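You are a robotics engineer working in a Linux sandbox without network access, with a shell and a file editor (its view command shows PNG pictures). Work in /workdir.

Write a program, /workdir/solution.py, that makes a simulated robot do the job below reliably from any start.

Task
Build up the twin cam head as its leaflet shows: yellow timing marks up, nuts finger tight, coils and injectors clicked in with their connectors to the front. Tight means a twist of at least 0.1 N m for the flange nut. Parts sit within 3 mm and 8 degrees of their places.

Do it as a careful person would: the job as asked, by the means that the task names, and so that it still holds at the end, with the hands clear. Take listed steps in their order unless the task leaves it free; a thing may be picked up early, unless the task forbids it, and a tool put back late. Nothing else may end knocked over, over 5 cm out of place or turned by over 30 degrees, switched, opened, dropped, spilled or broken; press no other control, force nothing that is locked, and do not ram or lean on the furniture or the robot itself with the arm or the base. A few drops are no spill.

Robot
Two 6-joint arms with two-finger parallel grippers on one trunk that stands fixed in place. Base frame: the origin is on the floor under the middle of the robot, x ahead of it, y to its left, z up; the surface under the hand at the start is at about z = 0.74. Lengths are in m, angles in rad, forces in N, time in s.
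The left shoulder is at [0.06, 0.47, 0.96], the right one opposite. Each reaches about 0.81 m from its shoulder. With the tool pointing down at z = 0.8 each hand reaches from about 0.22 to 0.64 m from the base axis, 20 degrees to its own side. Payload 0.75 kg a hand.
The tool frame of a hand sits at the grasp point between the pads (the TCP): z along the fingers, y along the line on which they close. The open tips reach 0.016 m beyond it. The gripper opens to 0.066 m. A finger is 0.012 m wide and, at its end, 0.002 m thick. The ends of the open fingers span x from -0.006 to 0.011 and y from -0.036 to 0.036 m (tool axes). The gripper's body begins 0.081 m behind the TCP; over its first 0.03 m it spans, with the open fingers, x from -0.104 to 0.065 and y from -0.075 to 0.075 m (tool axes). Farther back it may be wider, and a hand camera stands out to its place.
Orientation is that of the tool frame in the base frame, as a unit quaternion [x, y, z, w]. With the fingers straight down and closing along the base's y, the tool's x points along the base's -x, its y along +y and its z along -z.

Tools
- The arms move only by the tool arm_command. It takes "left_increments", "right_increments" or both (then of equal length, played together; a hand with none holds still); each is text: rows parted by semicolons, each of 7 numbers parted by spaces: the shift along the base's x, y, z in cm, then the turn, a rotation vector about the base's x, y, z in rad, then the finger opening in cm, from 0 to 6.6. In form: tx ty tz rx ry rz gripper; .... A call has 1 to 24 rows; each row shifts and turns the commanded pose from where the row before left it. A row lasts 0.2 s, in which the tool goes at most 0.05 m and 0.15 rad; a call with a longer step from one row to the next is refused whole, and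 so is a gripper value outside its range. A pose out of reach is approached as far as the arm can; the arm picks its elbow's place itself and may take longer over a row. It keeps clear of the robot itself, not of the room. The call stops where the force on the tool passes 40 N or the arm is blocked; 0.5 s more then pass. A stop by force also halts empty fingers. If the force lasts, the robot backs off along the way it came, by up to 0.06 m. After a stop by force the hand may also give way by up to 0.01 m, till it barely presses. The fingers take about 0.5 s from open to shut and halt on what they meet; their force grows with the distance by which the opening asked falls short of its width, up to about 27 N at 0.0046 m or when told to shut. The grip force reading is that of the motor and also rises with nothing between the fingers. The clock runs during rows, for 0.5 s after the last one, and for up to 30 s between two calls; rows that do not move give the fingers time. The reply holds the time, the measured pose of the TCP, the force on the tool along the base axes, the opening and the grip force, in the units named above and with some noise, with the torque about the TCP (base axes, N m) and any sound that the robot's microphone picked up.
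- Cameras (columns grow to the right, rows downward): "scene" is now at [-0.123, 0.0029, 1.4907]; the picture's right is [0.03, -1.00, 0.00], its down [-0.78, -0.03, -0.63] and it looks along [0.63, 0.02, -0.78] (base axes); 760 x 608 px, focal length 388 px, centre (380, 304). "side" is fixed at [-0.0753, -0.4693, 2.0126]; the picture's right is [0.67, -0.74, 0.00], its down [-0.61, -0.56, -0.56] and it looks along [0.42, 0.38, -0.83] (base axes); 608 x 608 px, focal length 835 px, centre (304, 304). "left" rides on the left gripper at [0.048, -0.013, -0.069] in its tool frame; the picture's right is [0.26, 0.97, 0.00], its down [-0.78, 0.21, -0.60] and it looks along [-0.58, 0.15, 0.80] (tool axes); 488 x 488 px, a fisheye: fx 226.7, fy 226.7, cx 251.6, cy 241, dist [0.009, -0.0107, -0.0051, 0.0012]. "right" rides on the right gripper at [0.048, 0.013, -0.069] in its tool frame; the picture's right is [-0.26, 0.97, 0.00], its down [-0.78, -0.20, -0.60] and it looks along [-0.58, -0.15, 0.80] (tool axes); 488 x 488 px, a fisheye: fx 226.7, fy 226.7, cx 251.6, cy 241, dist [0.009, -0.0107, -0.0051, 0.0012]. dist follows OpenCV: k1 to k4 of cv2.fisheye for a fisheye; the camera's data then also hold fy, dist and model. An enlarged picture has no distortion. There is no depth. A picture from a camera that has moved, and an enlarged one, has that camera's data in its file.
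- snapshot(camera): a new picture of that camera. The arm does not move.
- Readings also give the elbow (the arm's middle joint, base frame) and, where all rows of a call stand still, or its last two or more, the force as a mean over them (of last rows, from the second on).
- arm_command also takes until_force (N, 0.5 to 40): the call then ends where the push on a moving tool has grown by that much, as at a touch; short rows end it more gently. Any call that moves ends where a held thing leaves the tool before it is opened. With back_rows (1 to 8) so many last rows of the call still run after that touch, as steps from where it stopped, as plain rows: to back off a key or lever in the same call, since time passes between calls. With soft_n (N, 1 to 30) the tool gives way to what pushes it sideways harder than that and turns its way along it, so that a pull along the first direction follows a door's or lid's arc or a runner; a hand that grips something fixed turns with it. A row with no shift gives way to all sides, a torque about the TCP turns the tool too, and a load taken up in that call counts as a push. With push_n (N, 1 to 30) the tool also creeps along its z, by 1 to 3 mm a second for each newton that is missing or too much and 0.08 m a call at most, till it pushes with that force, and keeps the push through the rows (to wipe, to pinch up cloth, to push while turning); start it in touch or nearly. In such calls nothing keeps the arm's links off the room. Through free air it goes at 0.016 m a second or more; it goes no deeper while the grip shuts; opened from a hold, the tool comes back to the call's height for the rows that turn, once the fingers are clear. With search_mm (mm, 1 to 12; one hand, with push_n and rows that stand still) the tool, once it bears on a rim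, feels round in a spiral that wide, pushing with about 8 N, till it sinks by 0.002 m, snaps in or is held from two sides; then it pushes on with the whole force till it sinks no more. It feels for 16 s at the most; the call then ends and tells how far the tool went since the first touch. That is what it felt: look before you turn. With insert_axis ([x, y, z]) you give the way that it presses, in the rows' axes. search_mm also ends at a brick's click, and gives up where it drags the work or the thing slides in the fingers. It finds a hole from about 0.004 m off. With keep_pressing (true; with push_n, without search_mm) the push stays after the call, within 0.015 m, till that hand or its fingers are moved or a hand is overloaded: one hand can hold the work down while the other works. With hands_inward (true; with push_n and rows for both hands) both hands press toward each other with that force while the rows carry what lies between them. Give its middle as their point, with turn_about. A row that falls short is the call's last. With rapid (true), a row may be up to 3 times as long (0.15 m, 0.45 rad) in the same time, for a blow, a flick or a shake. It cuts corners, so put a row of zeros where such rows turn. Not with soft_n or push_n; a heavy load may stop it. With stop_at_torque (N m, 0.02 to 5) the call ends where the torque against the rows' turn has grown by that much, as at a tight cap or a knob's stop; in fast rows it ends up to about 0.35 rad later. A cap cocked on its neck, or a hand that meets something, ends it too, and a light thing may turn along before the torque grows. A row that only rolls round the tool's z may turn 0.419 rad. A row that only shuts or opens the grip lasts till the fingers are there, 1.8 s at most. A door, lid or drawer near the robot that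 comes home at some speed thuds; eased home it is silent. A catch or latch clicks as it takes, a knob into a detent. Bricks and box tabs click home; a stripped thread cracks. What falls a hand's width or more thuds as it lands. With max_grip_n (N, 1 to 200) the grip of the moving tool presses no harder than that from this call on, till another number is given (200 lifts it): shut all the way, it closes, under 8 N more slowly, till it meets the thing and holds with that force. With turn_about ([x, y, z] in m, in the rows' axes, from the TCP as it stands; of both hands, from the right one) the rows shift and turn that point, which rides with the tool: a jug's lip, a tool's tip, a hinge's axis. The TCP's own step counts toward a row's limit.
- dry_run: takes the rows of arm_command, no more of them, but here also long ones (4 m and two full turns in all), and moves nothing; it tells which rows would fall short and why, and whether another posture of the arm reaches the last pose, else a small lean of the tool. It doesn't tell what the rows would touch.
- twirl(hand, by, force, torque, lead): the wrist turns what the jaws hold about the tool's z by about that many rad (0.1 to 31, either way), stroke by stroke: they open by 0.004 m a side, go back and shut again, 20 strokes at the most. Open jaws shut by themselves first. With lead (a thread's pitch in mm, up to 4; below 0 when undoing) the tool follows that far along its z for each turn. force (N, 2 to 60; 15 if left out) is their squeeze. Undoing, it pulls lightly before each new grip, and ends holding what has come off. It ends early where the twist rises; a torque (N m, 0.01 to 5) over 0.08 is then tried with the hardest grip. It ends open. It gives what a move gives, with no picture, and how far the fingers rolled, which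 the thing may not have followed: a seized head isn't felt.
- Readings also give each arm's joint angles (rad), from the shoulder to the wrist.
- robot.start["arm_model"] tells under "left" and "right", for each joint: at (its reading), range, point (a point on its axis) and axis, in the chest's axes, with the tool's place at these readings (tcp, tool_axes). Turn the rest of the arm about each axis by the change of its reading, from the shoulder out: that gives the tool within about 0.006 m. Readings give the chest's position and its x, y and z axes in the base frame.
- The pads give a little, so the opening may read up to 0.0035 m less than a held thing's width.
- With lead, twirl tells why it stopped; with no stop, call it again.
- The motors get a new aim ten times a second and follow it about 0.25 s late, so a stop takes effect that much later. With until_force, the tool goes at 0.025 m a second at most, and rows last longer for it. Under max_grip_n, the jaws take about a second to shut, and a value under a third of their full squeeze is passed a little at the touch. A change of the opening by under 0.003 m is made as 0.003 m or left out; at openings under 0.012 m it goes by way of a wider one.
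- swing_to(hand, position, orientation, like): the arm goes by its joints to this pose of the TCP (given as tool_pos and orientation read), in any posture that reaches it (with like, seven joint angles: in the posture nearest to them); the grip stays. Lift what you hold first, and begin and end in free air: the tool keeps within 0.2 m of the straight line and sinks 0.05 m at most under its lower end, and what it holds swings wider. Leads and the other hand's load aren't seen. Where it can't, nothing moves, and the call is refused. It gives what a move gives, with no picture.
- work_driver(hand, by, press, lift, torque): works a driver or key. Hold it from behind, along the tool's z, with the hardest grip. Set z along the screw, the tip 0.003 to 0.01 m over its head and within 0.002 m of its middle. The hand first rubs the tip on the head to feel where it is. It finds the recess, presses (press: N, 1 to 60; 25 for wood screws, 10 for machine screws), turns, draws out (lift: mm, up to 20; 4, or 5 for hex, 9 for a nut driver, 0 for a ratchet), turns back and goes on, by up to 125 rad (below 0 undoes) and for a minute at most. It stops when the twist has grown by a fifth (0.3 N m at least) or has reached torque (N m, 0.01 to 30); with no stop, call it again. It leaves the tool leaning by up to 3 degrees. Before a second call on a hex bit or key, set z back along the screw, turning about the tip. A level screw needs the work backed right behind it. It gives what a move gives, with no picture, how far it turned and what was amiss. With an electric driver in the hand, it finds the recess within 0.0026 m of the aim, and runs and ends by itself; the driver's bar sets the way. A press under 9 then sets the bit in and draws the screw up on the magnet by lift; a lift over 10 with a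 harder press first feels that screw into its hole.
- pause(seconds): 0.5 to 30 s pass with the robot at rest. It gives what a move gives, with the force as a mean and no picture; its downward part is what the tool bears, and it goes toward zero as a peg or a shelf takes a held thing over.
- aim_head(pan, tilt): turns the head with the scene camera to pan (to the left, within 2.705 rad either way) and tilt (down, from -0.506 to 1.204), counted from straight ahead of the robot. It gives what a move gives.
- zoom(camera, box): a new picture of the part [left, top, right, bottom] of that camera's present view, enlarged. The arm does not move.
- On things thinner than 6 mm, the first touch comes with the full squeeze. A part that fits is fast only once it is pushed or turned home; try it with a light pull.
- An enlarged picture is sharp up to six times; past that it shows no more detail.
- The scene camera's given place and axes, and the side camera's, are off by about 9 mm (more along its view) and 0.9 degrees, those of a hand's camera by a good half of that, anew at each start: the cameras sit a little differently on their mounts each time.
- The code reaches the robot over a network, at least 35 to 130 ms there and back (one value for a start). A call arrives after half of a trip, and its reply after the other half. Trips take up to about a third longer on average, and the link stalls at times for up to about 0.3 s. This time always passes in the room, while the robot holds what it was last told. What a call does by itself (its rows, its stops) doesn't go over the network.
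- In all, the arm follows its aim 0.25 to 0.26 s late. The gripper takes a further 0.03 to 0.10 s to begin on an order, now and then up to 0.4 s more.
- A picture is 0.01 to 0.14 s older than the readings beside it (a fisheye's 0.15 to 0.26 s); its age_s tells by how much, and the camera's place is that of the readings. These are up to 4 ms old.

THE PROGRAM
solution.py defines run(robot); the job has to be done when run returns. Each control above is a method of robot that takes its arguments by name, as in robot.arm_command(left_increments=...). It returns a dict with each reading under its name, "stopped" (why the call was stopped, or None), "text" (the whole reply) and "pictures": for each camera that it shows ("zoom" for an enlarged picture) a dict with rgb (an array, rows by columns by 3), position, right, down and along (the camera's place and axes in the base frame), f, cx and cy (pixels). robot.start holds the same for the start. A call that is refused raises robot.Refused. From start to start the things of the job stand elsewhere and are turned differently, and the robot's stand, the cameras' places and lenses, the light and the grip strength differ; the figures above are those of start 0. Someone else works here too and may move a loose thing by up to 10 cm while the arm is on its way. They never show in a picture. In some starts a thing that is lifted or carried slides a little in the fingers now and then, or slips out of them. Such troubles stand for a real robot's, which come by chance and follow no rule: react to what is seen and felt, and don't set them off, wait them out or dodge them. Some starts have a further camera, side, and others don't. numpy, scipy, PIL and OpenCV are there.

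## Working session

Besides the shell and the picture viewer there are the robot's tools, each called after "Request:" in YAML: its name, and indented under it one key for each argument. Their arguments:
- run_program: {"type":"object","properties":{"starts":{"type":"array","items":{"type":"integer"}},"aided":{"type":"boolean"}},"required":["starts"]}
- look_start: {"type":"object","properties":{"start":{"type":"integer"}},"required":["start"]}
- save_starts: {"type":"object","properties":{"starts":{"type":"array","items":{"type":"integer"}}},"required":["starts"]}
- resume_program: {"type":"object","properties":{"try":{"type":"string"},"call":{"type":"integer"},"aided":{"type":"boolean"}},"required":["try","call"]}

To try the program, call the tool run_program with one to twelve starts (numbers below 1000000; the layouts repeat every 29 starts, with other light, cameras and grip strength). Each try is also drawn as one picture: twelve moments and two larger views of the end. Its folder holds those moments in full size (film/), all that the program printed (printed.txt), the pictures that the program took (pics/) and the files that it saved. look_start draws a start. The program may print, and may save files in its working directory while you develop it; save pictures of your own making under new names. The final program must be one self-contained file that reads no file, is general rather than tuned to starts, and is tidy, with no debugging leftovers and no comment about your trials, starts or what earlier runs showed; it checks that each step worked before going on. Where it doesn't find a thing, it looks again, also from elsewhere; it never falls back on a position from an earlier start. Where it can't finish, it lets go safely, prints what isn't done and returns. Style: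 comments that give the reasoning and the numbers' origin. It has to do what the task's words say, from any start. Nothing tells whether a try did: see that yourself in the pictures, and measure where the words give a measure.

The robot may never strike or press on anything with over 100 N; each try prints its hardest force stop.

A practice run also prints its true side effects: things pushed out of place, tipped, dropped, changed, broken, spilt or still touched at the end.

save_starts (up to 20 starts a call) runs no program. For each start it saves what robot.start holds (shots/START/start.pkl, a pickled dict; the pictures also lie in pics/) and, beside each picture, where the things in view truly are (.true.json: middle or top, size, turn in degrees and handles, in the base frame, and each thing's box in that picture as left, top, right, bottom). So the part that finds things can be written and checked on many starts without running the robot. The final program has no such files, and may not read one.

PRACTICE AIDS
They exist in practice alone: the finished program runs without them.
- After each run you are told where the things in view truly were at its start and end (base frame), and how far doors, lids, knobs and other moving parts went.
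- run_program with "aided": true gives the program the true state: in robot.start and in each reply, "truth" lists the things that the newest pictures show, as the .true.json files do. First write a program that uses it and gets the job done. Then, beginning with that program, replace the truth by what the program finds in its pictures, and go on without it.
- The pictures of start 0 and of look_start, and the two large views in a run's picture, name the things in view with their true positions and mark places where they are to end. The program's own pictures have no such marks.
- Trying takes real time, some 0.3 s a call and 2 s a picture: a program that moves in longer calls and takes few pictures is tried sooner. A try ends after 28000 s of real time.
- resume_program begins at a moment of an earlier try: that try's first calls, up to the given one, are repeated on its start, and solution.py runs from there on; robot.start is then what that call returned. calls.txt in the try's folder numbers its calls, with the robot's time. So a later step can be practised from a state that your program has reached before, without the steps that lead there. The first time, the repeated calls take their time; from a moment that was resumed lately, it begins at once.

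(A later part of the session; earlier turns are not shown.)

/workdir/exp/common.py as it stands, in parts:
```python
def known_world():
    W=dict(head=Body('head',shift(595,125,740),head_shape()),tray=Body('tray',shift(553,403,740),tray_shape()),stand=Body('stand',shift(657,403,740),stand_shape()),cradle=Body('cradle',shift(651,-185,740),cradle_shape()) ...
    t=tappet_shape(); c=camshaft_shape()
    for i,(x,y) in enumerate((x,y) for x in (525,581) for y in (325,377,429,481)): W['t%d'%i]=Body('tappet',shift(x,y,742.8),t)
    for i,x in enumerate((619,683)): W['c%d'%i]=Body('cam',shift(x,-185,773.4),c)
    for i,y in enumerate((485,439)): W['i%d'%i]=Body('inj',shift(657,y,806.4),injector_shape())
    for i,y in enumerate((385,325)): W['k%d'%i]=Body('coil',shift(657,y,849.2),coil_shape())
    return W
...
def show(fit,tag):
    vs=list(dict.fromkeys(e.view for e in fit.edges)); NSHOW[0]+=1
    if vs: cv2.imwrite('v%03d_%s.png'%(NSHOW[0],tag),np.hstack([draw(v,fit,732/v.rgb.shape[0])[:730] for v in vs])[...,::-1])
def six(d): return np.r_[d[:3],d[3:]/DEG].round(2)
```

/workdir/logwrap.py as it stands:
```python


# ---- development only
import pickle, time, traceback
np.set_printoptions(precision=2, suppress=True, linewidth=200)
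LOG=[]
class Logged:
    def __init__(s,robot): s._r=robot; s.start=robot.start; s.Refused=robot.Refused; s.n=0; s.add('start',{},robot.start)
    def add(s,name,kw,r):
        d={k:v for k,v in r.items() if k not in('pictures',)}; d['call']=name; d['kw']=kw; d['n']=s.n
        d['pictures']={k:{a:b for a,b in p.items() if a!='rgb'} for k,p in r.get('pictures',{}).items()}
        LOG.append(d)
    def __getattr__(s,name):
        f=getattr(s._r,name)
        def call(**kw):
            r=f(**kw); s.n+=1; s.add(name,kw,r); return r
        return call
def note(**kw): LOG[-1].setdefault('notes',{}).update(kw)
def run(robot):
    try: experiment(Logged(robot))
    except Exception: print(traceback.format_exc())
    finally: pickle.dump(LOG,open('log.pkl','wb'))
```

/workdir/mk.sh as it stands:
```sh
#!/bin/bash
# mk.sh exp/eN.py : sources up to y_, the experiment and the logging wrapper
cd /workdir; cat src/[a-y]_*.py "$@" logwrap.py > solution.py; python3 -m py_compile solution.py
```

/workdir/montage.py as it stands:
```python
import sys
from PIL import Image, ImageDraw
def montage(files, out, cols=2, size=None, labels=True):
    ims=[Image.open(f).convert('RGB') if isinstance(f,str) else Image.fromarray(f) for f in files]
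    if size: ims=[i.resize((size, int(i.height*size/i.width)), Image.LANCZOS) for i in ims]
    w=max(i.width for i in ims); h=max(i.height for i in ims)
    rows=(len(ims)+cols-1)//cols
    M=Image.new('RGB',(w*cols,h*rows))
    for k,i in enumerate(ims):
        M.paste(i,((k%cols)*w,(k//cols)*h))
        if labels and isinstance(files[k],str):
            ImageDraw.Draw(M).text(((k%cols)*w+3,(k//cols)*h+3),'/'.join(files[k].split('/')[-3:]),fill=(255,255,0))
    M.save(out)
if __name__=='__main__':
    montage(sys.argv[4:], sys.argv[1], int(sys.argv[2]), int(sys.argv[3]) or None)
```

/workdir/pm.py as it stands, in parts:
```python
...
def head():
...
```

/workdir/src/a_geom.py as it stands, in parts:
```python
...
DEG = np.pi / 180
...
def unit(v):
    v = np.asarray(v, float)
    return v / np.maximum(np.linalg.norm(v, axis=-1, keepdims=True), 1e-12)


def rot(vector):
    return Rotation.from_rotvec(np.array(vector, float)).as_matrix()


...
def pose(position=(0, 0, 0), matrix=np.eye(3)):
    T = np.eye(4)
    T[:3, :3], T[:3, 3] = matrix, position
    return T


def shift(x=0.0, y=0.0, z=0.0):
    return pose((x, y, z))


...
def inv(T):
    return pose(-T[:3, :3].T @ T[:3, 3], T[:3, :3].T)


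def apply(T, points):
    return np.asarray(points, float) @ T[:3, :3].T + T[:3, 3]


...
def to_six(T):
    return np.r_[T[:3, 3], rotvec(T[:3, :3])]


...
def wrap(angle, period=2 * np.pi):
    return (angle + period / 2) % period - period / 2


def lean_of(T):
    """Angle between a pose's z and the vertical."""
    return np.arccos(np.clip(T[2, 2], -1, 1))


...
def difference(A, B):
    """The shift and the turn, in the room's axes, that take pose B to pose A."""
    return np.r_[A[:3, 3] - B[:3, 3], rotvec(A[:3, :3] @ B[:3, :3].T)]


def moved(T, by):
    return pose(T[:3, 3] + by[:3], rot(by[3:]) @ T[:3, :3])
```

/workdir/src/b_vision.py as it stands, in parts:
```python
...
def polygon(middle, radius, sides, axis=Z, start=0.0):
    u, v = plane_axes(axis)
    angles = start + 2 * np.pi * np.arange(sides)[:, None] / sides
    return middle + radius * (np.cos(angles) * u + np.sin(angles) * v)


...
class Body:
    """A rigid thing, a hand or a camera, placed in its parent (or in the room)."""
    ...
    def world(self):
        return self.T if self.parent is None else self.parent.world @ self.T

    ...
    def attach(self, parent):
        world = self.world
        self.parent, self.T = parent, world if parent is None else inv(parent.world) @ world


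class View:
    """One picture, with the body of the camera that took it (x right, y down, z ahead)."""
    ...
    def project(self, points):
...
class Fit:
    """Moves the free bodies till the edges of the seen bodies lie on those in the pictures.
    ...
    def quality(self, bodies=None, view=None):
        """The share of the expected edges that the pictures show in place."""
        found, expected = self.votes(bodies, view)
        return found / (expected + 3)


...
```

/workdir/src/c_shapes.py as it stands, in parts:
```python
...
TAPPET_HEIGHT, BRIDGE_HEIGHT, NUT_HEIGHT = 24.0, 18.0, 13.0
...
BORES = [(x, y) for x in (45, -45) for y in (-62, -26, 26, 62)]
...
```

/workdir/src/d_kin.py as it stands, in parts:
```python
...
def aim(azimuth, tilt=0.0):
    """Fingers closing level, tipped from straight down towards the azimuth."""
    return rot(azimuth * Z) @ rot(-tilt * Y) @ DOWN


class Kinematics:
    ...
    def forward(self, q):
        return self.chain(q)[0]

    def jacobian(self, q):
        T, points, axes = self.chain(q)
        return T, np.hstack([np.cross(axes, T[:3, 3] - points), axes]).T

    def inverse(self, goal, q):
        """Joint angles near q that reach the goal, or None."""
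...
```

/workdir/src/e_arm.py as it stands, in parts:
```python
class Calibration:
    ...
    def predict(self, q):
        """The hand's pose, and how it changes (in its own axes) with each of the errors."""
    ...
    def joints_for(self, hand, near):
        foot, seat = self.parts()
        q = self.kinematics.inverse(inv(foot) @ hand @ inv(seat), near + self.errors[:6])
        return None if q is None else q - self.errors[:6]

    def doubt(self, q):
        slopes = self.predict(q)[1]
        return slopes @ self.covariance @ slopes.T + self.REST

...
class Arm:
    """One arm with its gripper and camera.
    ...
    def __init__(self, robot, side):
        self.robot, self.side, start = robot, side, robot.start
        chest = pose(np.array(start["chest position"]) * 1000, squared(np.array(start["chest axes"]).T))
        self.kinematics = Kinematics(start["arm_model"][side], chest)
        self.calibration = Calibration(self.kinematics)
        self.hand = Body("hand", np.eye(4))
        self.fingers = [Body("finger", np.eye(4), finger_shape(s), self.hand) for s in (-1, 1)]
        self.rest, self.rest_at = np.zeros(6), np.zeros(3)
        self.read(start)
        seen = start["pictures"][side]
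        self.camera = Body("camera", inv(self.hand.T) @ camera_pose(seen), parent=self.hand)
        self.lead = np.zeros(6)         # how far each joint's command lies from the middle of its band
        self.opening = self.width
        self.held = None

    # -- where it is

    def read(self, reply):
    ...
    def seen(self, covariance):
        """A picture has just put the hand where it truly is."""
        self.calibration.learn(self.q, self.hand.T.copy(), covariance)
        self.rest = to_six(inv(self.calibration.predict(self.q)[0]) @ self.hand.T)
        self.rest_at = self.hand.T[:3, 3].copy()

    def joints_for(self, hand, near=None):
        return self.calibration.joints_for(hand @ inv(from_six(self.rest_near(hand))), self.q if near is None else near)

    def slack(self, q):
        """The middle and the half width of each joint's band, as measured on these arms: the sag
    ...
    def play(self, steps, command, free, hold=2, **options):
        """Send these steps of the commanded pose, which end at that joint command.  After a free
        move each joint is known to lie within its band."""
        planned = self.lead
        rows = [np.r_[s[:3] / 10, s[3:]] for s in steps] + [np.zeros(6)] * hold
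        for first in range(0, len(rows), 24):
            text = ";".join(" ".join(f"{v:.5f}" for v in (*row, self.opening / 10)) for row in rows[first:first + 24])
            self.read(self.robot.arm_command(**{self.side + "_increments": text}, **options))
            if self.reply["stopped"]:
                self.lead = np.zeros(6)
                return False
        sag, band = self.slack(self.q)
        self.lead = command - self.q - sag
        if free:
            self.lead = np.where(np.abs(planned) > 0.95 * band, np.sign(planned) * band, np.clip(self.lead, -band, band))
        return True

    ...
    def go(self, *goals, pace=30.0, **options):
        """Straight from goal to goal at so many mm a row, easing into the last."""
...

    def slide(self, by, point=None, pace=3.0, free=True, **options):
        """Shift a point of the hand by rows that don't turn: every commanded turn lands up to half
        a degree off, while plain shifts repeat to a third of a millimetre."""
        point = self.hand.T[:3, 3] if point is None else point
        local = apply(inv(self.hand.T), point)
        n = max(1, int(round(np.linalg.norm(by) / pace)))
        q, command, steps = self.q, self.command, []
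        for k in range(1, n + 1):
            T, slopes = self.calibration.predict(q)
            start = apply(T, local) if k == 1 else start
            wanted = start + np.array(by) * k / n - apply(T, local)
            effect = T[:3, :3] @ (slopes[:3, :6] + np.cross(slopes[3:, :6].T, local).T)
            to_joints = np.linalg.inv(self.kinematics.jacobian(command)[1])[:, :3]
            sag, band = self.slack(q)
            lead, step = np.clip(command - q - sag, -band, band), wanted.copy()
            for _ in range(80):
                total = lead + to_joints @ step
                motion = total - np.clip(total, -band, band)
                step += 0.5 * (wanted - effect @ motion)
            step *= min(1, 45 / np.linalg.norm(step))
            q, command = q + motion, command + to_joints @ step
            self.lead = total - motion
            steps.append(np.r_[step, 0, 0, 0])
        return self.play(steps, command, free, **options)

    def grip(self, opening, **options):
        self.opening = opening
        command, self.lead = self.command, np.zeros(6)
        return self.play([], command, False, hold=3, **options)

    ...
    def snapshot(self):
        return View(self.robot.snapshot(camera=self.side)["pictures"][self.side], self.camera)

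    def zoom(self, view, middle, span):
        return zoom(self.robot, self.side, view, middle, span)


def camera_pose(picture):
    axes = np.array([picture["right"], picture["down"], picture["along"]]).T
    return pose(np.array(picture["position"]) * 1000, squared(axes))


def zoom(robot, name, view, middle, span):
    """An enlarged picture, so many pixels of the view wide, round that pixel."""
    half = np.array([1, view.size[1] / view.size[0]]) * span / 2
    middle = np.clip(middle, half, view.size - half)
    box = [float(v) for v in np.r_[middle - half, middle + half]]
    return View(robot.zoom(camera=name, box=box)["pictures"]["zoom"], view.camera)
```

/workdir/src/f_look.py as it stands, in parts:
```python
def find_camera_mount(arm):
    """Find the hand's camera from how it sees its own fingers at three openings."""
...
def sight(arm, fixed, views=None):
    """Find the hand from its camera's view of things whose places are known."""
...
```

Request:
run_program:
  starts: [0]

```text
start 0: the program ran to its end; ended at 150 s after 113 calls; force stops 0; side effects: none; picture: runs/010_start0/film.png
truly, at the start (base frame, m): bucket tappet middle [0.525, 0.325, 0.755], turned -90.0 degrees; bucket tappet middle [0.525, 0.377, 0.755], turned -90.0 degrees; bucket tappet middle [0.525, 0.429, 0.755], turned -90.0 degrees; bucket tappet middle [0.525, 0.481, 0.755], turned -90.0 degrees; bucket tappet middle [0.581, 0.325, 0.755], turned -90.0 degrees; bucket tappet middle [0.581, 0.377, 0.755], turned -90.0 degrees; bucket tappet middle [0.581, 0.429, 0.755], turned -90.0 degrees; bucket tappet middle [0.581, 0.481, 0.755], turned -90.0 degrees; blue banded camshaft middle [0.619, -0.18, 0.773], turned -90.0 degrees; red banded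 camshaft middle [0.683, -0.18, 0.773], turned -90.0 degrees; bearing bridge middle [0.46, -0.064, 0.749], turned -8.0 degrees; bearing bridge middle [0.545, -0.1, 0.749], turned 2.0 degrees; flange nut middle [0.435, -0.249, 0.746], turned -79.0 degrees; flange nut middle [0.452, -0.297, 0.746], turned -50.0 degrees; flange nut middle [0.5, -0.233, 0.746], turned -56.0 degrees; flange nut middle [0.385, -0.308, 0.746], turned -127.0 degrees
truly, at the end (base frame, m): bucket tappet middle [0.525, 0.325, 0.755], turned -90.0 degrees; bucket tappet middle [0.525, 0.377, 0.755], turned -90.0 degrees; bucket tappet middle [0.525, 0.429, 0.755], turned -90.0 degrees; bucket tappet middle [0.525, 0.481, 0.755], turned -90.0 degrees; bucket tappet middle [0.581, 0.325, 0.755], turned -90.0 degrees; bucket tappet middle [0.581, 0.377, 0.755], turned -90.0 degrees; bucket tappet middle [0.581, 0.429, 0.755], turned -90.0 degrees; bucket tappet middle [0.581, 0.481, 0.755], turned -90.0 degrees; blue banded camshaft middle [0.619, -0.18, 0.773], turned -90.0 degrees; red banded camshaft middle [0.683, -0.18, 0.773], turned -90.0 degrees; bearing bridge middle [0.46, -0.064, 0.749], turned -8.0 degrees; bearing bridge middle [0.545, -0.1, 0.749], turned 2.0 degrees; flange nut middle [0.435, -0.249, 0.746], turned -79.0 degrees; flange nut middle [0.452, -0.297, 0.746], turned -50.0 degrees; flange nut middle [0.5, -0.233, 0.746], turned -56.0 degrees; flange nut middle [0.385, -0.308, 0.746], turned -127.0 degrees
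7 -0.16]
  slide 3 [-0.   -0.14 -0.33 -0.13 -0.24 -0.13]
  slide 0 [ 0.31  0.34  0.43 -0.2  -0.29 -0.44]
look  0.78 [ 0.14 -0.08 -0.04  0.04  0.03 -0.09] cpu 0.1
go [ 1.96  1.84  3.66 -0.25 -0.49  0.19] [ 0.65  0.62  1.29 -0.61  0.44  0.76]
look  0.81 [-0.35  0.16  0.38  0.05 -0.15 -0.08] cpu 0.1
  slide 10 [-0.21 -1.17 -1.01 -0.15 -0.65  0.31]
  slide 6 [ 0.3   1.   -0.41 -0.39 -0.59  0.07]
  slide 3 [-1.05 -0.01 -0.08  0.02  0.05  0.43]
  slide 0 [ 0.15 -0.41 -0.47  0.24  0.2   0.07]
look  0.8 [ 0.   -0.11 -0.16 -0.07  0.    0.03] cpu 0.1
go [ 2.1   2.68  2.53 -0.51 -0.42  0.45] [ 0.53  0.56  1.37 -0.16  0.39  0.19]
look  0.82 [-0.05 -0.18  0.96  0.04 -0.33 -0.02] cpu 0.1
  slide 10 [ 0.71  1.38  1.62 -0.37 -0.69  0.6 ]
  slide 6 [-0.36  0.11 -0.03 -0.33 -0.68  0.6 ]
  slide 3 [-0.21 -0.47 -0.66 -0.61 -0.56  0.41]
  slide 0 [ 0.08 -0.11  1.17 -0.65 -0.66  0.39]
look  0.78 [-0.02  0.16 -0.89 -0.01  0.21  0.05] cpu 0.1
look  0.74 [-0.41  0.86  0.27 -0.1   0.15 -0.2 ] cpu 0.1
touch [397.44 152.12 747.04] [-4.7  6.   3.3]
touch [397.36 152.16 744.9 ] [-5.   5.9  3.1]
touch [397.22 152.31 742.73] [-4.8  5.2  3.5]
touch [397.55 152.24 741.64] [-7.9  7.4  5.7]
touch [397.55 152.24 741.64] [-8.3  7.8 10.8]
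touch [397.64 152.13 741.58] [-9.4  8.5 13.7]
touch [397.72 152.04 741.54] [-11.3   9.5  19.1]
touch [397.8  152.03 741.45] [-16.4  15.4  24.9]
press 0 [-0.22  0.17  0.16  0.12  0.18 -0.1 ] [-7.8  6.9  7.1] [-4. 11. -6. -8. -9.  3.] [0.0, -0.01, 0.04]
press 3 [-0.19  0.14  0.15  0.12  0.16  0.17] [-2.5  1.6 10.1] [-2. 16. 13. -1. -4. -0.] [0.09, 0.11, -0.05]
press 6 [-0.17  0.24  0.15  0.06  0.09  0.39] [-2.4  2.  13.1] [ -4.  21.  15.  13.   4. -18.] [-0.04, 0.03, -0.07]
press 9 [-0.16  0.24  0.16  0.03  0.12  0.36] [-1.7  0.6 15.1] [ -5.  27.  18.  11.   9. -14.] [0.09, 0.09, 0.07]
press 12 [-0.2   0.27  0.23 -0.    0.15  0.49] [ 1.4 -1.9 16.1] [ -5.  32.  21.  12.  15. -16.] [0.04, 0.08, -0.03]
press 15 [-0.18  0.32  0.14  0.07  0.21  0.5 ] [ 1.2 -1.5 15.1] [ -5.  37.  26.  13.  24. -16.] [-0.18, -0.22, -0.07]
press 18 [-0.24  0.38  0.14  0.11  0.34  0.61] [ 2.8 -2.8 17.5] [ -4.  42.  31.  12.  25. -17.] [-0.1, -0.14, -0.06]
press 12 [-0.11  0.3   0.17  0.    0.4   0.69] [ 1.1 -1.9 15.4] [ -4.  31.  24.   5.   9. -13.] [-0.02, 0.0, 0.07]
press 6 [-0.09  0.22  0.05  0.21  0.08  0.16] [ 0.9  0.4 14.5] [ -1.  21.  16.   6.   1. -15.] [0.15, 0.19, 0.01]
press 0 [-0.03  0.11  0.07  0.04  0.13  0.24] [-3.   1.9 11.7] [-4. 10.  9.  5. -7. -9.] [0.27, 0.25, -0.03]
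```

```bash
cd /workdir && head -75 runs/010_start0/printed.txt; python3 montage.py tmp/a.png 3 600 runs/010_start0/v*.png
```

```text
left mount 0.9299327629917722 [ 42.31 -14.03 -81.02  -0.54  -0.42   1.27] [ 41.57 -12.94 -85.61  -0.54  -0.42   1.27]
right mount 0.9868152709652037 [ 38.77  10.06 -83.24  -0.44  -0.58   1.77] [ 43.4   12.74 -84.47  -0.45  -0.58   1.76]
go [ 0.7  -2.15  2.31 -0.27 -0.3  -0.23]
look  0.75 [ 1.15 -0.57  0.37 -1.12 -0.06  0.17] cpu 0.5
go [-2.8   0.72 -1.59  0.    0.35  0.31]
look  0.79 [ 0.08  0.48  0.93  0.18 -0.11  0.12] cpu 0.5
go [ 1.84 -1.21  0.01  0.65 -0.   -0.6 ]
look  0.83 [ 0.11 -0.41  0.5  -0.2   0.35 -0.11] cpu 0.5
go [-2.26  1.38 -1.57 -0.17  0.74  0.39]
look  0.8 [-0.2  -0.23  0.15  0.05 -0.25 -0.02] cpu 0.4
go [ 2.17  0.8  -0.12  0.41 -0.44  0.02]
look  0.82 [ 0.67  0.91  0.22  0.   -0.21 -0.07] cpu 0.1
go [-3.58 -1.35 -0.72 -0.58  0.5   0.14]
look  0.8 [-0.09 -0.23  0.3   0.03  0.21  0.  ] cpu 0.2
[-0.01 -0.    0.01  0.02 -0.02 -0.01 -0.63  1.41  1.77 -0.   -0.   -0.   -1.51  0.    0.5   0.    0.01  0.  ]
go [ 2.43 -0.05  0.99  0.32 -0.4  -0.2 ] [ 0.58  0.69  1.12  0.12  0.55 -0.19]
look  0.85 [ 0.08  0.17 -0.02  0.01 -0.12 -0.03] cpu 0.1
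  slide 10 [ 1.18  0.24  0.6   0.31 -0.69 -0.08]
  slide 6 [ 0.2  -0.21  0.04  0.34 -0.66 -0.08]
  slide 3 [-1.38 -0.84 -1.29  0.18 -0.49 -0.38]
  slide 0 [-0.98  1.01 -1.24  0.63  0.15 -0.38]
look  0.82 [ 0.34 -0.   -0.09 -0.   -0.02  0.  ] cpu 0.1
go [ 3.29  3.81  3.44 -0.5  -0.57  1.06] [ 0.42  0.53  1.45  0.14  0.32 -0.17]
look  0.78 [-0.28 -0.09  0.15  0.04 -0.02  0.02] cpu 0.1
  slide 10 [-1.51 -1.85  0.32 -0.17 -0.65  0.97]
  slide 6 [-1.22 -1.27 -1.57 -0.49 -0.23  0.61]
  slide 3 [ 0.53  0.23  0.22 -0.22  0.43  0.6 ]
  slide 0 [ 1.29  0.32  2.28 -0.27 -0.44  0.78]
look  0.77 [ 0.25  0.4   0.39 -0.08 -0.06  0.04] cpu 0.1
go [-0.1  -0.47  5.65  0.15 -0.47 -0.23] [ 0.47  0.44  1.54 -0.12  0.37  0.14]
look  0.8 [-0.21 -0.13 -0.53 -0.05 -0.06 -0.14] cpu 0.1
  slide 10 [ 0.29 -0.16  0.57 -0.09 -0.61 -0.65]
  slide 6 [ 0.11  0.32 -1.57 -0.17 -0.32 -0.65]
  slide 3 [-0.38  0.47 -1.    0.08 -0.24 -0.4 ]
  slide 0 [-0.38 -0.02 -0.6   0.28  0.35 -0.33]
look  0.78 [ 0.19  0.1   0.2  -0.01  0.13  0.08] cpu 0.1
go [-0.98 -3.79 -0.4   0.04 -0.25 -0.4 ] [ 0.69  0.92  0.71 -0.28  0.75  0.37]
look  0.82 [ 0.22 -0.01  0.3  -0.02  0.15 -0.05] cpu 0.1
  slide 10 [ 0.94  2.36 -2.07  0.2   0.47 -0.31]
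  slide 6 [-0.32  1.16  1.88  0.43  0.36 -0.2 ]
  slide 3 [ 0.36  1.07  1.14  0.52  0.53 -0.05]
  slide 0 [ 0.04 -0.73  1.52  0.2   0.1   0.01]
look  0.83 [ 0.16 -0.08 -0.26 -0.03 -0.06 -0.04] cpu 0.1
go [ 3.3   4.49  1.57 -0.31 -0.45  0.7 ] [ 0.5   0.66  1.21  0.13  0.46 -0.19]
look  0.82 [-0.33 -0.11  0.01  0.03 -0.25 -0.02] cpu 0.1
  slide 10 [ 1.2   1.69  1.97 -0.3  -0.67  0.74]
  slide 6 [ 0.31  0.24  0.28 -0.29 -0.64  0.79]
  slide 3 [-0.79 -0.23 -0.75 -0.27 -0.58  0.82]
  slide 0 [-1.22 -0.38 -1.49 -0.    0.23  0.55]
look  0.79 [ 0.08 -0.    0.05 -0.03 -0.05  0.03] cpu 0.1
go [-1.51 -2.12  3.73 -0.2  -0.46 -0.45] [ 0.79  0.53  1.43 -0.63  0.43  0.79]
look  0.78 [ 0.14 -0.15 -0.34 -0.01  0.1   0.03] cpu 0.1
  slide 10 [ 2.49  1.77  0.05 -0.19 -0.4  -0.63]
  slide 6 [ 0.09 -0.05 -0.39 -0.2  -0.37 -0.16]
  slide 3 [-0.   -0.14 -0.33 -0.13 -0.24 -0.13]
  slide 0 [ 0.31  0.34  0.43 -0.2  -0.29 -0.44]
look  0.78 [ 0.14 -0.08 -0.04  0.04  0.03 -0.09] cpu 0.1
go [ 1.96  1.84  3.66 -0.25 -0.49  0.19] [ 0.65  0.62  1.29 -0.61  0.44  0.76]
look  0.81 [-0.35  0.16  0.38  0.05 -0.15 -0.08] cpu 0.1
  slide 10 [-0.21 -1.17 -1.01 -0.15 -0.65  0.31]
  slide 6 [ 0.3   1.   -0.41 -0.39 -0.59  0.07]
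  slide 3 [-1.05 -0.01 -0.08  0.02  0.05  0.43]
  slide 0 [ 0.15 -0.41 -0.47  0.24  0.2   0.07]
look  0.8 [ 0.   -0.11 -0.16 -0.07  0.    0.03] cpu 0.1
go [ 2.1   2.68  2.53 -0.51 -0.42  0.45] [ 0.53  0.56  1.37 -0.16  0.39  0.19]
look  0.82 [-0.05 -0.18  0.96  0.04 -0.33 -0.02] cpu 0.1
  slide 10 [ 0.71  1.38  1.62 -0.37 -0.69  0.6 ]
  slide 6 [-0.36  0.11 -0.03 -0.33 -0.68  0.6 ]
  slide 3 [-0.21 -0.47 -0.66 -0.61 -0.56  0.41]
  slide 0 [ 0.08 -0.11  1.17 -0.65 -0.66  0.39]
look  0.78 [-0.02  0.16 -0.89 -0.01  0.21  0.05] cpu 0.1
look  0.74 [-0.41  0.86  0.27 -0.1   0.15 -0.2 ] cpu 0.1
touch [397.44 152.12 747.04] [-4.7  6.   3.3]
touch [397.36 152.16 744.9 ] [-5.   5.9  3.1]
touch [397.22 152.31 742.73] [-4.8  5.2  3.5]
```

View /workdir/runs/010_start0/v003_look.png

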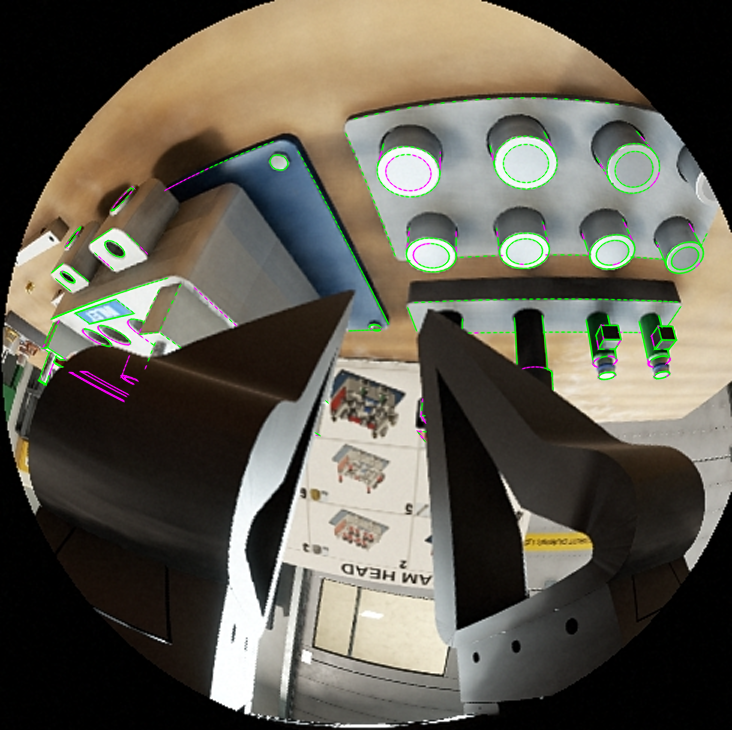

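```bash
cd /workdir && cat > an6.py <<'EOF'
from dev import *
class Fake: pass
def track(run,side='left'):
    L=pickle.load(open(run+'/log.pkl','rb')); rb=Fake(); rb.start=L[0]; A=Arm(rb,side); K=A.kinematics
    C=K.forward(A.command); qc=A.command; out=[]
    for r in L[1:]:
        if r['call']=='swing_to' and r['kw']['hand']==side:
            C=pose(np.array(r['kw']['position'])*1000,Rotation.from_quat(r['kw']['orientation']).as_matrix()); A.read(r); qc=K.inverse(C,A.q); out.append(dict(q=A.q,qc=[qc],r=r,turn=9,n=0))
        if r['call']=='arm_command' and side+'_increments' in r['kw']:
            rows=np.array([[float(v) for v in w.split()] for w in r['kw'][side+'_increments'].split(';')]); qs=[]
            for w in rows: C=moved(C,np.r_[w[:3]*10,w[3:6]]); q=K.inverse(C,qc); qc=qc if q is None else q; qs.append(qc)
            A.read(r); out.append(dict(q=A.q,qc=qs,r=r,turn=np.abs(rows[:,3:6]).sum(),n=len(rows),rows=rows))
    return A,out
if __name__=='__main__':
    A,o=track(sys.argv[1])
    for a,b in list(zip(o,o[1:]))[int(sys.argv[2]):int(sys.argv[3])]:
        sag,band=A.slack(b['q']); f=lambda v:' '.join('%5.1f'%x for x in np.clip(v*1000,-99,99))
        print('T' if b['turn'] else ' ','%2d'%b['n'],'dc',f(b['qc'][-1]-a['qc'][-1]),'| dq',f(b['q']-a['q']),'| e',f(b['qc'][-1]-b['q']-sag),'| b1 %.1f'%(band[1]*1000))
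EOF
python3 an6.py runs/010_start0 9 50
```

```text
T 14 dc  99.0  99.0 -99.0 -99.0  99.0  99.0 | dq  99.0  99.0 -99.0 -99.0  99.0  99.0 | e   5.2   8.8   8.0  -6.9  -4.4   9.5 | b1 13.7
   6 dc   3.1   3.6  31.4   2.6 -35.1  -2.2 | dq   2.4   5.0  28.0  -0.2 -36.0   0.3 | e   5.9   7.3  11.3  -4.0  -3.5   7.0 | b1 13.7
   4 dc   1.7   1.9  12.5   0.5 -14.5  -0.1 | dq   1.8   3.2   9.6   0.2 -12.3   0.2 | e   5.8   6.0  14.2  -3.6  -5.8   6.7 | b1 13.7
   3 dc -11.1   2.9   5.3  18.6  -6.8 -24.7 | dq  -0.0   2.1  10.9  17.7 -11.1 -17.5 | e  -5.2   6.8   8.5  -2.8  -1.5  -0.4 | b1 13.7
   3 dc  -2.7   8.2 -28.0  -0.9  20.1   0.2 | dq  -3.2   6.4  -8.6  -0.8  16.0  -0.6 | e  -4.8   8.6 -10.9  -3.0   2.5   0.5 | b1 13.7
T  5 dc   1.9 -58.5 -47.2 -23.7  68.8  37.4 | dq  -1.6 -25.3 -54.0 -11.4  75.0  14.8 | e  -1.3 -24.5  -4.0 -15.3  -3.6  23.0 | b1 13.7
T  8 dc -99.0 -99.0  99.0  27.1 -99.0  -4.5 | dq -99.0 -99.0  99.0  10.2 -99.0  23.3 | e   0.7   5.2   8.4   2.1   2.6  -4.8 | b1 12.4
   7 dc  20.4  15.3  23.4 -37.7 -40.7  47.9 | dq  15.5  13.2  24.8 -30.9 -38.6  33.2 | e   5.6   7.3   6.9  -4.4   0.6   9.9 | b1 12.4
   4 dc -15.1   8.5   1.2  46.8  -7.9 -55.2 | dq  -5.9  10.0   1.9  60.7  -5.1 -60.7 | e  -3.6   5.8   6.1 -18.5  -2.3  15.4 | b1 12.4
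   3 dc  -3.3   5.9 -24.6  -0.6  19.0  -0.8 | dq  -4.6   7.4 -15.8   0.5  21.2  -2.4 | e  -2.3   4.4  -2.7 -19.7  -4.6  17.1 | b1 12.5
   3 dc  11.5   2.1  28.2 -17.3 -31.5  23.0 | dq   1.9   0.4  10.8 -11.4 -26.1   9.1 | e   7.3   6.0  14.6 -25.5  -9.8  31.0 | b1 12.4
T  5 dc  -8.9 -64.1 -53.3  -6.9  95.6  -1.5 | dq   1.2 -37.1 -26.2 -18.4  75.7  16.4 | e  -2.8 -21.0 -12.1 -14.1  10.1  13.0 | b1 12.4
T  6 dc  52.1 -45.4  99.0 -99.0  19.7  99.0 | dq  44.9 -78.7  99.0 -99.0  30.1  99.0 | e   4.4  11.3   5.6  -4.4  -0.5   9.0 | b1 11.9
   7 dc -12.1  21.5  20.2  10.8 -42.7 -16.8 | dq  -3.8  21.0  19.9  11.4 -44.2 -13.8 | e  -3.9  11.8   5.8  -5.1   1.0   6.0 | b1 11.9
   4 dc   1.2   6.0   7.2  -7.5 -13.0   8.4 | dq  -1.9   9.0   5.4   9.4 -10.8  -7.6 | e  -0.9   8.8   7.5 -22.1  -1.2  22.0 | b1 11.9
   3 dc  11.0   2.6   0.7 -26.5  -1.9  33.1 | dq   2.7   3.0   2.3 -25.3  -1.4  27.0 | e   7.4   8.4   5.8 -23.1  -1.6  28.0 | b1 11.9
   3 dc   0.7   6.7 -23.3   5.8  16.5  -5.8 | dq   0.9   7.1  -8.5   2.6  12.2  -0.5 | e   7.2   8.0  -8.9 -19.9   2.6  22.8 | b1 11.9
T  5 dc   1.1 -68.2 -32.2  16.6  66.8 -13.5 | dq   1.3 -43.5 -33.3   6.3  73.1  -2.5 | e   7.0 -16.7  -7.5  -9.4  -3.7  11.8 | b1 11.9
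T 10 dc  99.0  99.0 -99.0 -99.0  99.0  99.0 | dq  99.0  99.0 -99.0 -99.0  99.0  99.0 | e   1.3   4.8  16.5 -13.2  -9.6  18.0 | b1 14.9
   6 dc -14.9  -9.2  28.1   9.2 -22.5 -13.4 | dq -10.5  -0.6  35.8   5.0 -26.7  -2.5 | e  -3.1  -3.9   8.8  -9.2  -5.4   7.1 | b1 14.9
   3 dc  13.7  16.3 -22.2 -12.2   9.6  17.3 | dq   4.7  -0.2   0.6 -11.4   2.2  10.1 | e   5.9  12.6 -14.0  -9.8   2.0  14.3 | b1 14.9
   4 dc   1.5  11.9  -8.0  -2.8  -3.3   3.9 | dq  -0.1   9.4  -7.3  -1.6   1.9   3.1 | e   7.5  15.1 -14.7 -11.1  -3.2  15.1 | b1 14.9
   3 dc   2.2  -6.6  31.2 -11.0 -22.8  14.7 | dq   3.2  -0.4  14.2 -12.2 -21.2  16.1 | e   6.5   8.9   2.3  -9.9  -4.8  13.7 | b1 14.9
T  5 dc  -7.7 -42.6 -73.1  34.0  78.8 -41.0 | dq  -2.0 -16.6 -55.7  37.7  69.8 -41.9 | e   0.9 -17.0 -15.1 -13.7   4.2  14.6 | b1 14.9
T  8 dc -99.0 -99.0  99.0  99.0 -99.0 -99.0 | dq -99.0 -99.0  99.0  99.0 -99.0 -99.0 | e   5.2   9.3   3.0 -11.5   0.5  14.4 | b1 13.5
   6 dc  10.3  11.5  20.1  -9.9 -32.5  14.2 | dq   6.4  10.2  15.0  -3.8 -25.7   7.2 | e   9.0  10.6   8.0 -17.4  -6.4  21.4 | b1 13.5
   4 dc   4.2   6.5   9.1  -3.6 -16.0   5.4 | dq   3.6   6.8   7.5  -3.1 -14.4   5.1 | e   9.6  10.3   9.6 -17.9  -8.0  21.6 | b1 13.5
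   3 dc   0.9   3.6   5.0   0.5  -8.6  -0.2 | dq   1.9   2.8   8.5  -0.4 -10.5   1.6 | e   8.6  11.1   6.1 -16.9  -6.2  19.9 | b1 13.4
   3 dc -11.0   8.1 -26.4  15.3  19.4 -20.5 | dq  -1.6   8.8 -10.9  10.6  17.6 -11.0 | e  -0.7  10.4  -9.5 -12.3  -4.4  10.4 | b1 13.5
T  5 dc  -4.3 -60.2 -48.4 -10.6  79.5  -4.1 | dq  -3.2 -32.4 -45.4  -9.0  73.1  -3.0 | e  -1.8 -17.3 -12.3 -14.1   2.1   9.2 | b1 13.5
T  9 dc  99.0 -86.1  99.0 -99.0 -60.5  99.0 | dq  99.0 -99.0  99.0 -99.0 -67.0  99.0 | e   3.5  15.7  -1.9 -11.1   7.5  17.0 | b1 12.5
   7 dc -16.3  15.4  22.1 -31.8 -38.9  27.9 | dq -12.5  17.7  18.1 -29.8 -37.8  24.4 | e  -0.3  13.5   2.0 -13.4   6.4  20.5 | b1 12.5
   4 dc  17.2   5.4   5.4 -38.1   1.8  49.0 | dq   8.6   6.3   4.9 -38.8   0.5  50.1 | e   8.3  12.6   2.5 -12.4   7.5  19.4 | b1 12.5
   3 dc   0.3   3.7   2.7 -10.5  -4.7  11.5 | dq   0.3   4.9   0.6  -5.0  -2.1   6.3 | e   8.3  11.4   4.6 -17.9   5.0  24.6 | b1 12.5
   3 dc -11.4   2.3   6.1   0.3 -13.1  -5.5 | dq  -3.0   1.9   5.8  -3.2 -12.0  -0.1 | e  -0.1  11.9   4.8 -14.5   3.8  19.2 | b1 12.5
T  5 dc  11.9 -63.3 -59.3  99.0  83.3 -99.0 | dq   4.8 -32.3 -45.3  99.0  82.9 -99.0 | e   7.0 -19.0  -9.0  -5.1   4.4   8.1 | b1 12.6
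T  7 dc -99.0  99.0 -99.0  -6.9 -23.5  -8.4 | dq -99.0  88.4 -99.0  -6.8 -20.1 -10.8 | e   2.6  10.8   6.6  -5.3   1.2  10.5 | b1 13.1
   7 dc  10.9  19.0  15.6 -59.6 -21.3  69.7 | dq   8.6  21.9  14.1 -64.9 -22.1  74.7 | e   4.8   7.9   8.0   0.1   1.8   5.5 | b1 13.2
   3 dc -13.1   0.8   9.7   1.7 -15.9  -7.1 | dq  -6.4   0.2  12.2   0.3 -18.2  -0.7 | e  -1.9   8.4   5.5   1.4   4.1  -0.8 | b1 13.1
   3 dc  12.3   8.2 -25.1   8.3  20.4  -4.2 | dq   4.9   6.5  -9.9  10.8  19.4  -5.9 | e   5.5  10.2  -9.7  -1.0   5.1   0.9 | b1 13.2
   3 dc -10.8   7.6  -5.9  11.6  -7.6 -16.8 | dq  -2.4   8.8  -5.9  11.4  -3.4 -17.6 | e  -2.9   9.1  -9.7  -1.0   1.0   1.6 | b1 13.2
```

```bash
cd /workdir && python3 - <<'EOF'
s=open('src/e_arm.py').read()
a=s.index("    def slide(self"); b=s.index("    def grip(self")
s=s[:a]+'''    def slide(self, by, point=None, weights=(1, 1, 1), pace=6.0, free=True, **options):
        """Shift a point of the hand by rows that don't turn: every commanded turn lands up to half
        a degree off, plain shifts a third of a millimetre.  Each row is the one of many that is
        expected to miss least, given that scatter and the joints' slack."""
        local = apply(inv(self.hand.T), self.hand.T[:3, 3] if point is None else point)
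        n = max(1, int(np.ceil(np.linalg.norm(by) / pace)))
        q, command, steps = self.q, self.command, []
        start = apply(self.calibration.predict(q)[0], local)
        scatter, stickier = self.random.normal(0, 0.4, (24, 1, 3)), self.random.normal(1, 0.15, (24, 1, 6))
        for k in range(1, n + 1):
            T, slopes = self.calibration.predict(q)
            wanted = start + np.array(by) * k / n - apply(T, local)
            effect = T[:3, :3] @ (slopes[:3, :6] + np.cross(slopes[3:, :6].T, local).T)
            to_joints = np.linalg.inv(self.kinematics.jacobian(command)[1])[:, :3]
            sag, band = self.slack(q)
            lead, step = command - q - sag, wanted
            if not free:
                lead = np.clip(lead, -band, band)
            for spread in (8, 3, 1.2, 0.5):
                tries = np.vstack([step, step + self.random.normal(0, spread, (200, 3))])
                tries = tries[np.linalg.norm(tries, axis=1) > 1.3]      # shorter shifts are swallowed
                total = lead + (tries + np.vstack([scatter, -scatter])) @ to_joints.T
                bands = band * np.vstack([stickier, 2 - stickier])
                misses = ((total - np.clip(total, -bands, bands)) @ effect.T - wanted) * weights
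                step = tries[np.argmin(np.sum(misses ** 2, 2).mean(0) + 0.001 * np.sum((tries - wanted) ** 2, 1))]
            total = lead + to_joints @ step
            self.lead = np.clip(total, -band, band)
            q, command = q + total - self.lead, command + to_joints @ step
            steps.append(np.r_[step, 0, 0, 0])
        return self.play(steps, command, 0.6 * free, **options)

    def steer(self, local, goal, within, height=1.5, tries=8):
        """Bring a point of the hand to the goal: that near across, and that near in height."""
        for _ in range(tries):
            point = apply(self.hand.T, local)
            miss = goal - point
            if np.hypot(*miss[:2]) < within and abs(miss[2]) < height:
                return True
            self.slide(miss, point, (1, 1, 0.7 * within / height))
        return False

'''+s[b:]
s=s.replace('''        if free:
            self.lead = np.where(np.abs(planned) > 0.95 * band, np.sign(planned) * band, np.clip(self.lead, -band, band))
''','''        known = np.where(np.abs(planned) > 0.95 * band, np.sign(planned) * band, np.clip(self.lead, -band, band))
        self.lead += free * (known - self.lead)
''')
s=s.replace("        self.held = None\n","        self.held = None\n        self.random = np.random.default_rng(0)\n")
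open('src/e_arm.py','w').write(s)
EOF
cat > src/g_plan.py <<'EOF'


# ---------------------------------------------------------------- room for the hand

BENCH = 740.0


def box_points(xs, ys, zs, step=15):
    lines = [np.linspace(a, b, int(abs(b - a) / step) + 2) for a, b in (xs, ys, zs)]
    points = np.array(list(itertools.product(*lines)))
    return points[np.any((points == points.min(0)) | (points == points.max(0)), 1)]


def hand_points(arm, opening):
    """Points on the hand's skin: the fingers, their rail, the fisheye and the bracket opposite."""
    points = []
    for side, back in itertools.product((-1, 1), (0, 4, 8, 13, 19, 26, 34, 43, 52, 65, 80)):
        front, rear = 5.2 + 0.193 * back, -5.2 - 0.339 * back
        for x, y in itertools.product(np.linspace(front, rear, 4), (0.094 * back, 0.8 + 0.488 * back)):
            points.append((x, side * (opening / 2 + y), -back))
    lens = arm.camera.T[1, 3]
    return np.vstack([points, box_points((-45, 22), (-75, 75), (-130, -96)), box_points((-110, -45), (-30, 30), (-150, -96)),
                      box_points((30, 54), (lens - 14, lens + 14), (-96, -78)), box_points((22, 60), (lens - 20, lens + 20), (-125, -96))])


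def skin(body):
    """Points on a body's edges and round faces, in its parent's frame."""
    rows = body.shape.rows
    round_rows = rows[rows[:, 7] > 0]
    rings = [polygon(r[:3], r[7], 6, r[3:6]) for r in round_rows]
    return apply(body.T, np.vstack([rows[rows[:, 7] == 0, :3], *rings]))


def clearance(points, bodies, most=30.0):
    """The least distance from these points to the bench and to the bodies."""
    least = min(most, points[:, 2].min() - BENCH)
    for body in bodies:
        local = apply(inv(body.world), points)
        low, high = local.min(0), local.max(0)
        for normals, offsets, middle, radius in body.shape.solids:
            if np.linalg.norm(middle - np.clip(middle, low, high)) < radius + least:
                least = min(least, (local @ normals.T - offsets).max(1).min())
    return least


def posture(arm, hand):
    """The joints for this pose of the hand, with the elbow up and the wrist bent down."""
    away = hand[:3, 3] - arm.kinematics.shoulder
    waist = np.arctan2(away[1], away[0]) * arm.kinematics.axes[0][2]
    roll = wrap(np.arctan2(away[1], away[0]) - np.arctan2(-hand[0, 1], hand[1, 1])) * arm.kinematics.axes[0][2]
    return arm.joints_for(hand, np.array([waist, 0.4, 1.4, 0, 0.9, roll]))


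def ease(arm, hand):
    """How comfortably the arm reaches a pose: 1 well, 0 barely, less not at all.  A stretched elbow
    and a straight wrist both blow up the scatter of the commands."""
    q = posture(arm, hand)
    if q is None:
        return -1.0
    return min((q[2] - 0.3) / 0.4, (q[4] - 0.15) / 0.35, (1.7 - abs(q[3])) / 0.4, (2.85 - abs(q[5])) / 0.4,
               (arm.kinematics.high[1] - 0.05 - q[1]) / 0.1, 1.0)


def within_reach(arm, hand):
    """This pose, tipped about the fingertips as little as makes it easy to reach."""
    away = hand[:3, 3] - arm.kinematics.shoulder
    axis = unit(np.cross(away, Z))
    poses = [moved(hand, np.r_[0, 0, 0, axis * angle * DEG]) for angle in (0, 3, -3, 6, -6, 10, -10, 15, -15, 21, -21, 28, -28)]
    return next((T for T in poses if ease(arm, T) > 0.2), hand)


def travel(arm, goal, obstacles, **options):
    """Up, across and down to the goal, no higher than clears the obstacles."""
    points = hand_points(arm, max(arm.width, arm.opening))
    if arm.held:
        points = np.vstack([points, skin(arm.held)])
    obstacles = [b for b in obstacles if b is not arm.held]
    start = arm.hand.T
    for height in np.arange(min(start[2, 3], goal[2, 3]), 1100, 15):
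        a, b = (within_reach(arm, shift(z=height - T[2, 3]) @ T) if T[2, 3] < height else T for T in (start, goal))
        way = difference(b, a)
        n = int(np.linalg.norm(way[:3]) / 15 + np.linalg.norm(way[3:]) / 0.1) + 2
        if all(clearance(apply(moved(a, way * s), points), obstacles) > 12 for s in np.linspace(0, 1, n)):
            break
    stops = [T for T in (a, b) if T is not start and T is not goal]
    return arm.go(*stops, goal, **options)
EOF
cat > exp/e6.py <<'EOF'
def experiment(robot):
    W=known_world(); L=Arm(robot,'left'); R=Arm(robot,'right'); fixed=list(W.values()); head=W['head']
    R.go(pose((300,-400,930),aim(15*DEG)))
    L.go(pose((330,300,930),aim(-30*DEG)))
    for a in (L,R): f=find_camera_mount(a)
    def look(tag=''):
        b=L.hand.T; f=sight(L,[x for x in fixed if x is not L.held]); print('look',tag,f and round(f.quality(),2),six(difference(L.hand.T,b))); return f
    L.grip(36)
    for p,az,tilt in (((450,330,930),-20,15),((530,220,930),-30,35),((600,150,930),-45,45)):
        L.go(pose(p,aim(az*DEG,tilt*DEG))); look()
    scene=Body('scene',camera_pose(robot.start['pictures']['scene'])); sv=View(robot.start['pictures']['scene'],scene)
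    order=['t4','t5','t6','t7','t0','t1','t2','t3']
    for (bx,by),name in zip(BORES,order):
        t=W[name]; seat=head.T@shift(bx,by,70); others=[b for b in fixed if b is not t]
        def grasp(T,az,tilt): return pose(apply(T,(0,0,TAPPET_HEIGHT-5)),aim(az,tilt))@shift(z=4)
        pts=hand_points(L,34)
        def best(T,tilt):
            away=T[:3,3]-L.kinematics.shoulder; az0=np.arctan2(away[1],away[0]); out=[]
            for d in np.arange(-45,46,15)*DEG:
                G=grasp(T,az0+d,tilt); e=min(ease(L,G),ease(L,shift(z=28)@G))
                if e>0: out.append((min(e,clearance(apply(G,pts),others)/4)-0.1*abs(d),az0+d,e))
            return max(out,default=(-1,0,0))
        t0=time.process_time()
        opts=[(min(a[0],b[0])-0.1*tilt,tilt,a,b) for tilt in np.arange(10,46,5)*DEG for a,b in [(best(t.T,tilt),best(seat,tilt))]]
        m,tilt,a,b=max(opts); print(name,'plan %.2f tilt %.0f az %.0f %.0f'%(m,tilt/DEG,a[1]/DEG,b[1]/DEG),np.round([a,b],2)[:,[0,2]].ravel(),'cpu %.1f'%(time.process_time()-t0))
        G=grasp(t.T,a[1],tilt); L.opening=38; travel(L,shift(z=25)@G,fixed); f=look('pre')
        L.go(shift(z=12)@G); L.slide(G[:3,3]+3*Z-L.hand.T[:3,3]); ok=L.steer(np.zeros(3),G[:3,3],1.0,1.0); print(' at',ok,six(difference(L.hand.T,G)))
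        L.grip(0); print(' grip',L.width,L.reply['left_grip_force'],six(difference(L.hand.T,G)))
        t.attach(L.hand); t.T[1,3]=0; L.held=t; T0=t.T.copy()
        want=grasp(seat,b[1],tilt)
        travel(L,shift(z=14+14)@want,fixed); 
        v=L.snapshot(); z=L.zoom(v,v.project(t.world[:3,3]),200)
        sight(L,others,[v]); f=Fit([v,z],others+[t],{L.hand:L.calibration.doubt(L.q)*4,t:[1.5,1.5,1.5,.05,.05,.001]},L.fingers,(6,4,3,2,1.5,1,1)); show(f,name)
        print(' held',round(f.quality([t]),2),round(f.quality(others),2),six(to_six(inv(T0)@t.T)),'lean %.1f'%(lean_of(t.world)/DEG),L.width); L.seen(f.covariance[L.hand])
        up=rot(np.cross(t.world[:3,2],Z))@t.world[:3,:3]; goal=pose(seat[:3,3],up)@inv(t.T)
        L.go(shift(z=14+8)@goal); n=robot.n; ok=L.steer(t.T[:3,3],seat[:3,3]+16.5*Z,0.6,1.5); print(' steer',ok,robot.n-n,t.world[:3,3]-seat[:3,3],'lean %.1f'%(lean_of(t.world)/DEG))
        for k in range(4):
            L.slide((0,0,-4.5),t.world[:3,3],free=False); print('  down',t.world[:3,3]-seat[:3,3],L.force)
        L.grip(35); L.held=None; t.attach(None); L.go(shift(z=25)@L.hand.T)
        v=L.snapshot(); z=L.zoom(v,v.project(t.world[:3,3]),160); sight(L,others,[v]); t.T=seat.copy()
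        f=Fit([v,z],fixed,{L.hand:L.calibration.doubt(L.q)*4,t:[.5,.5,3,.02,.02,.001]},L.fingers,(8,6,4,3,2,1.5,1,1)); show(f,name+'in'); print(' in',round(f.quality([t]),2),t.T[:3,3]-seat[:3,3])
        if name=='t4': zoom(robot,'scene',sv,sv.project(L.hand.T[:3,3]-80*L.hand.T[:3,2]),150)
    L.go(shift(z=60,x=-40)@L.hand.T)
EOF
./mk.sh exp/common.py exp/e6.py
```

```text
(no output)
```

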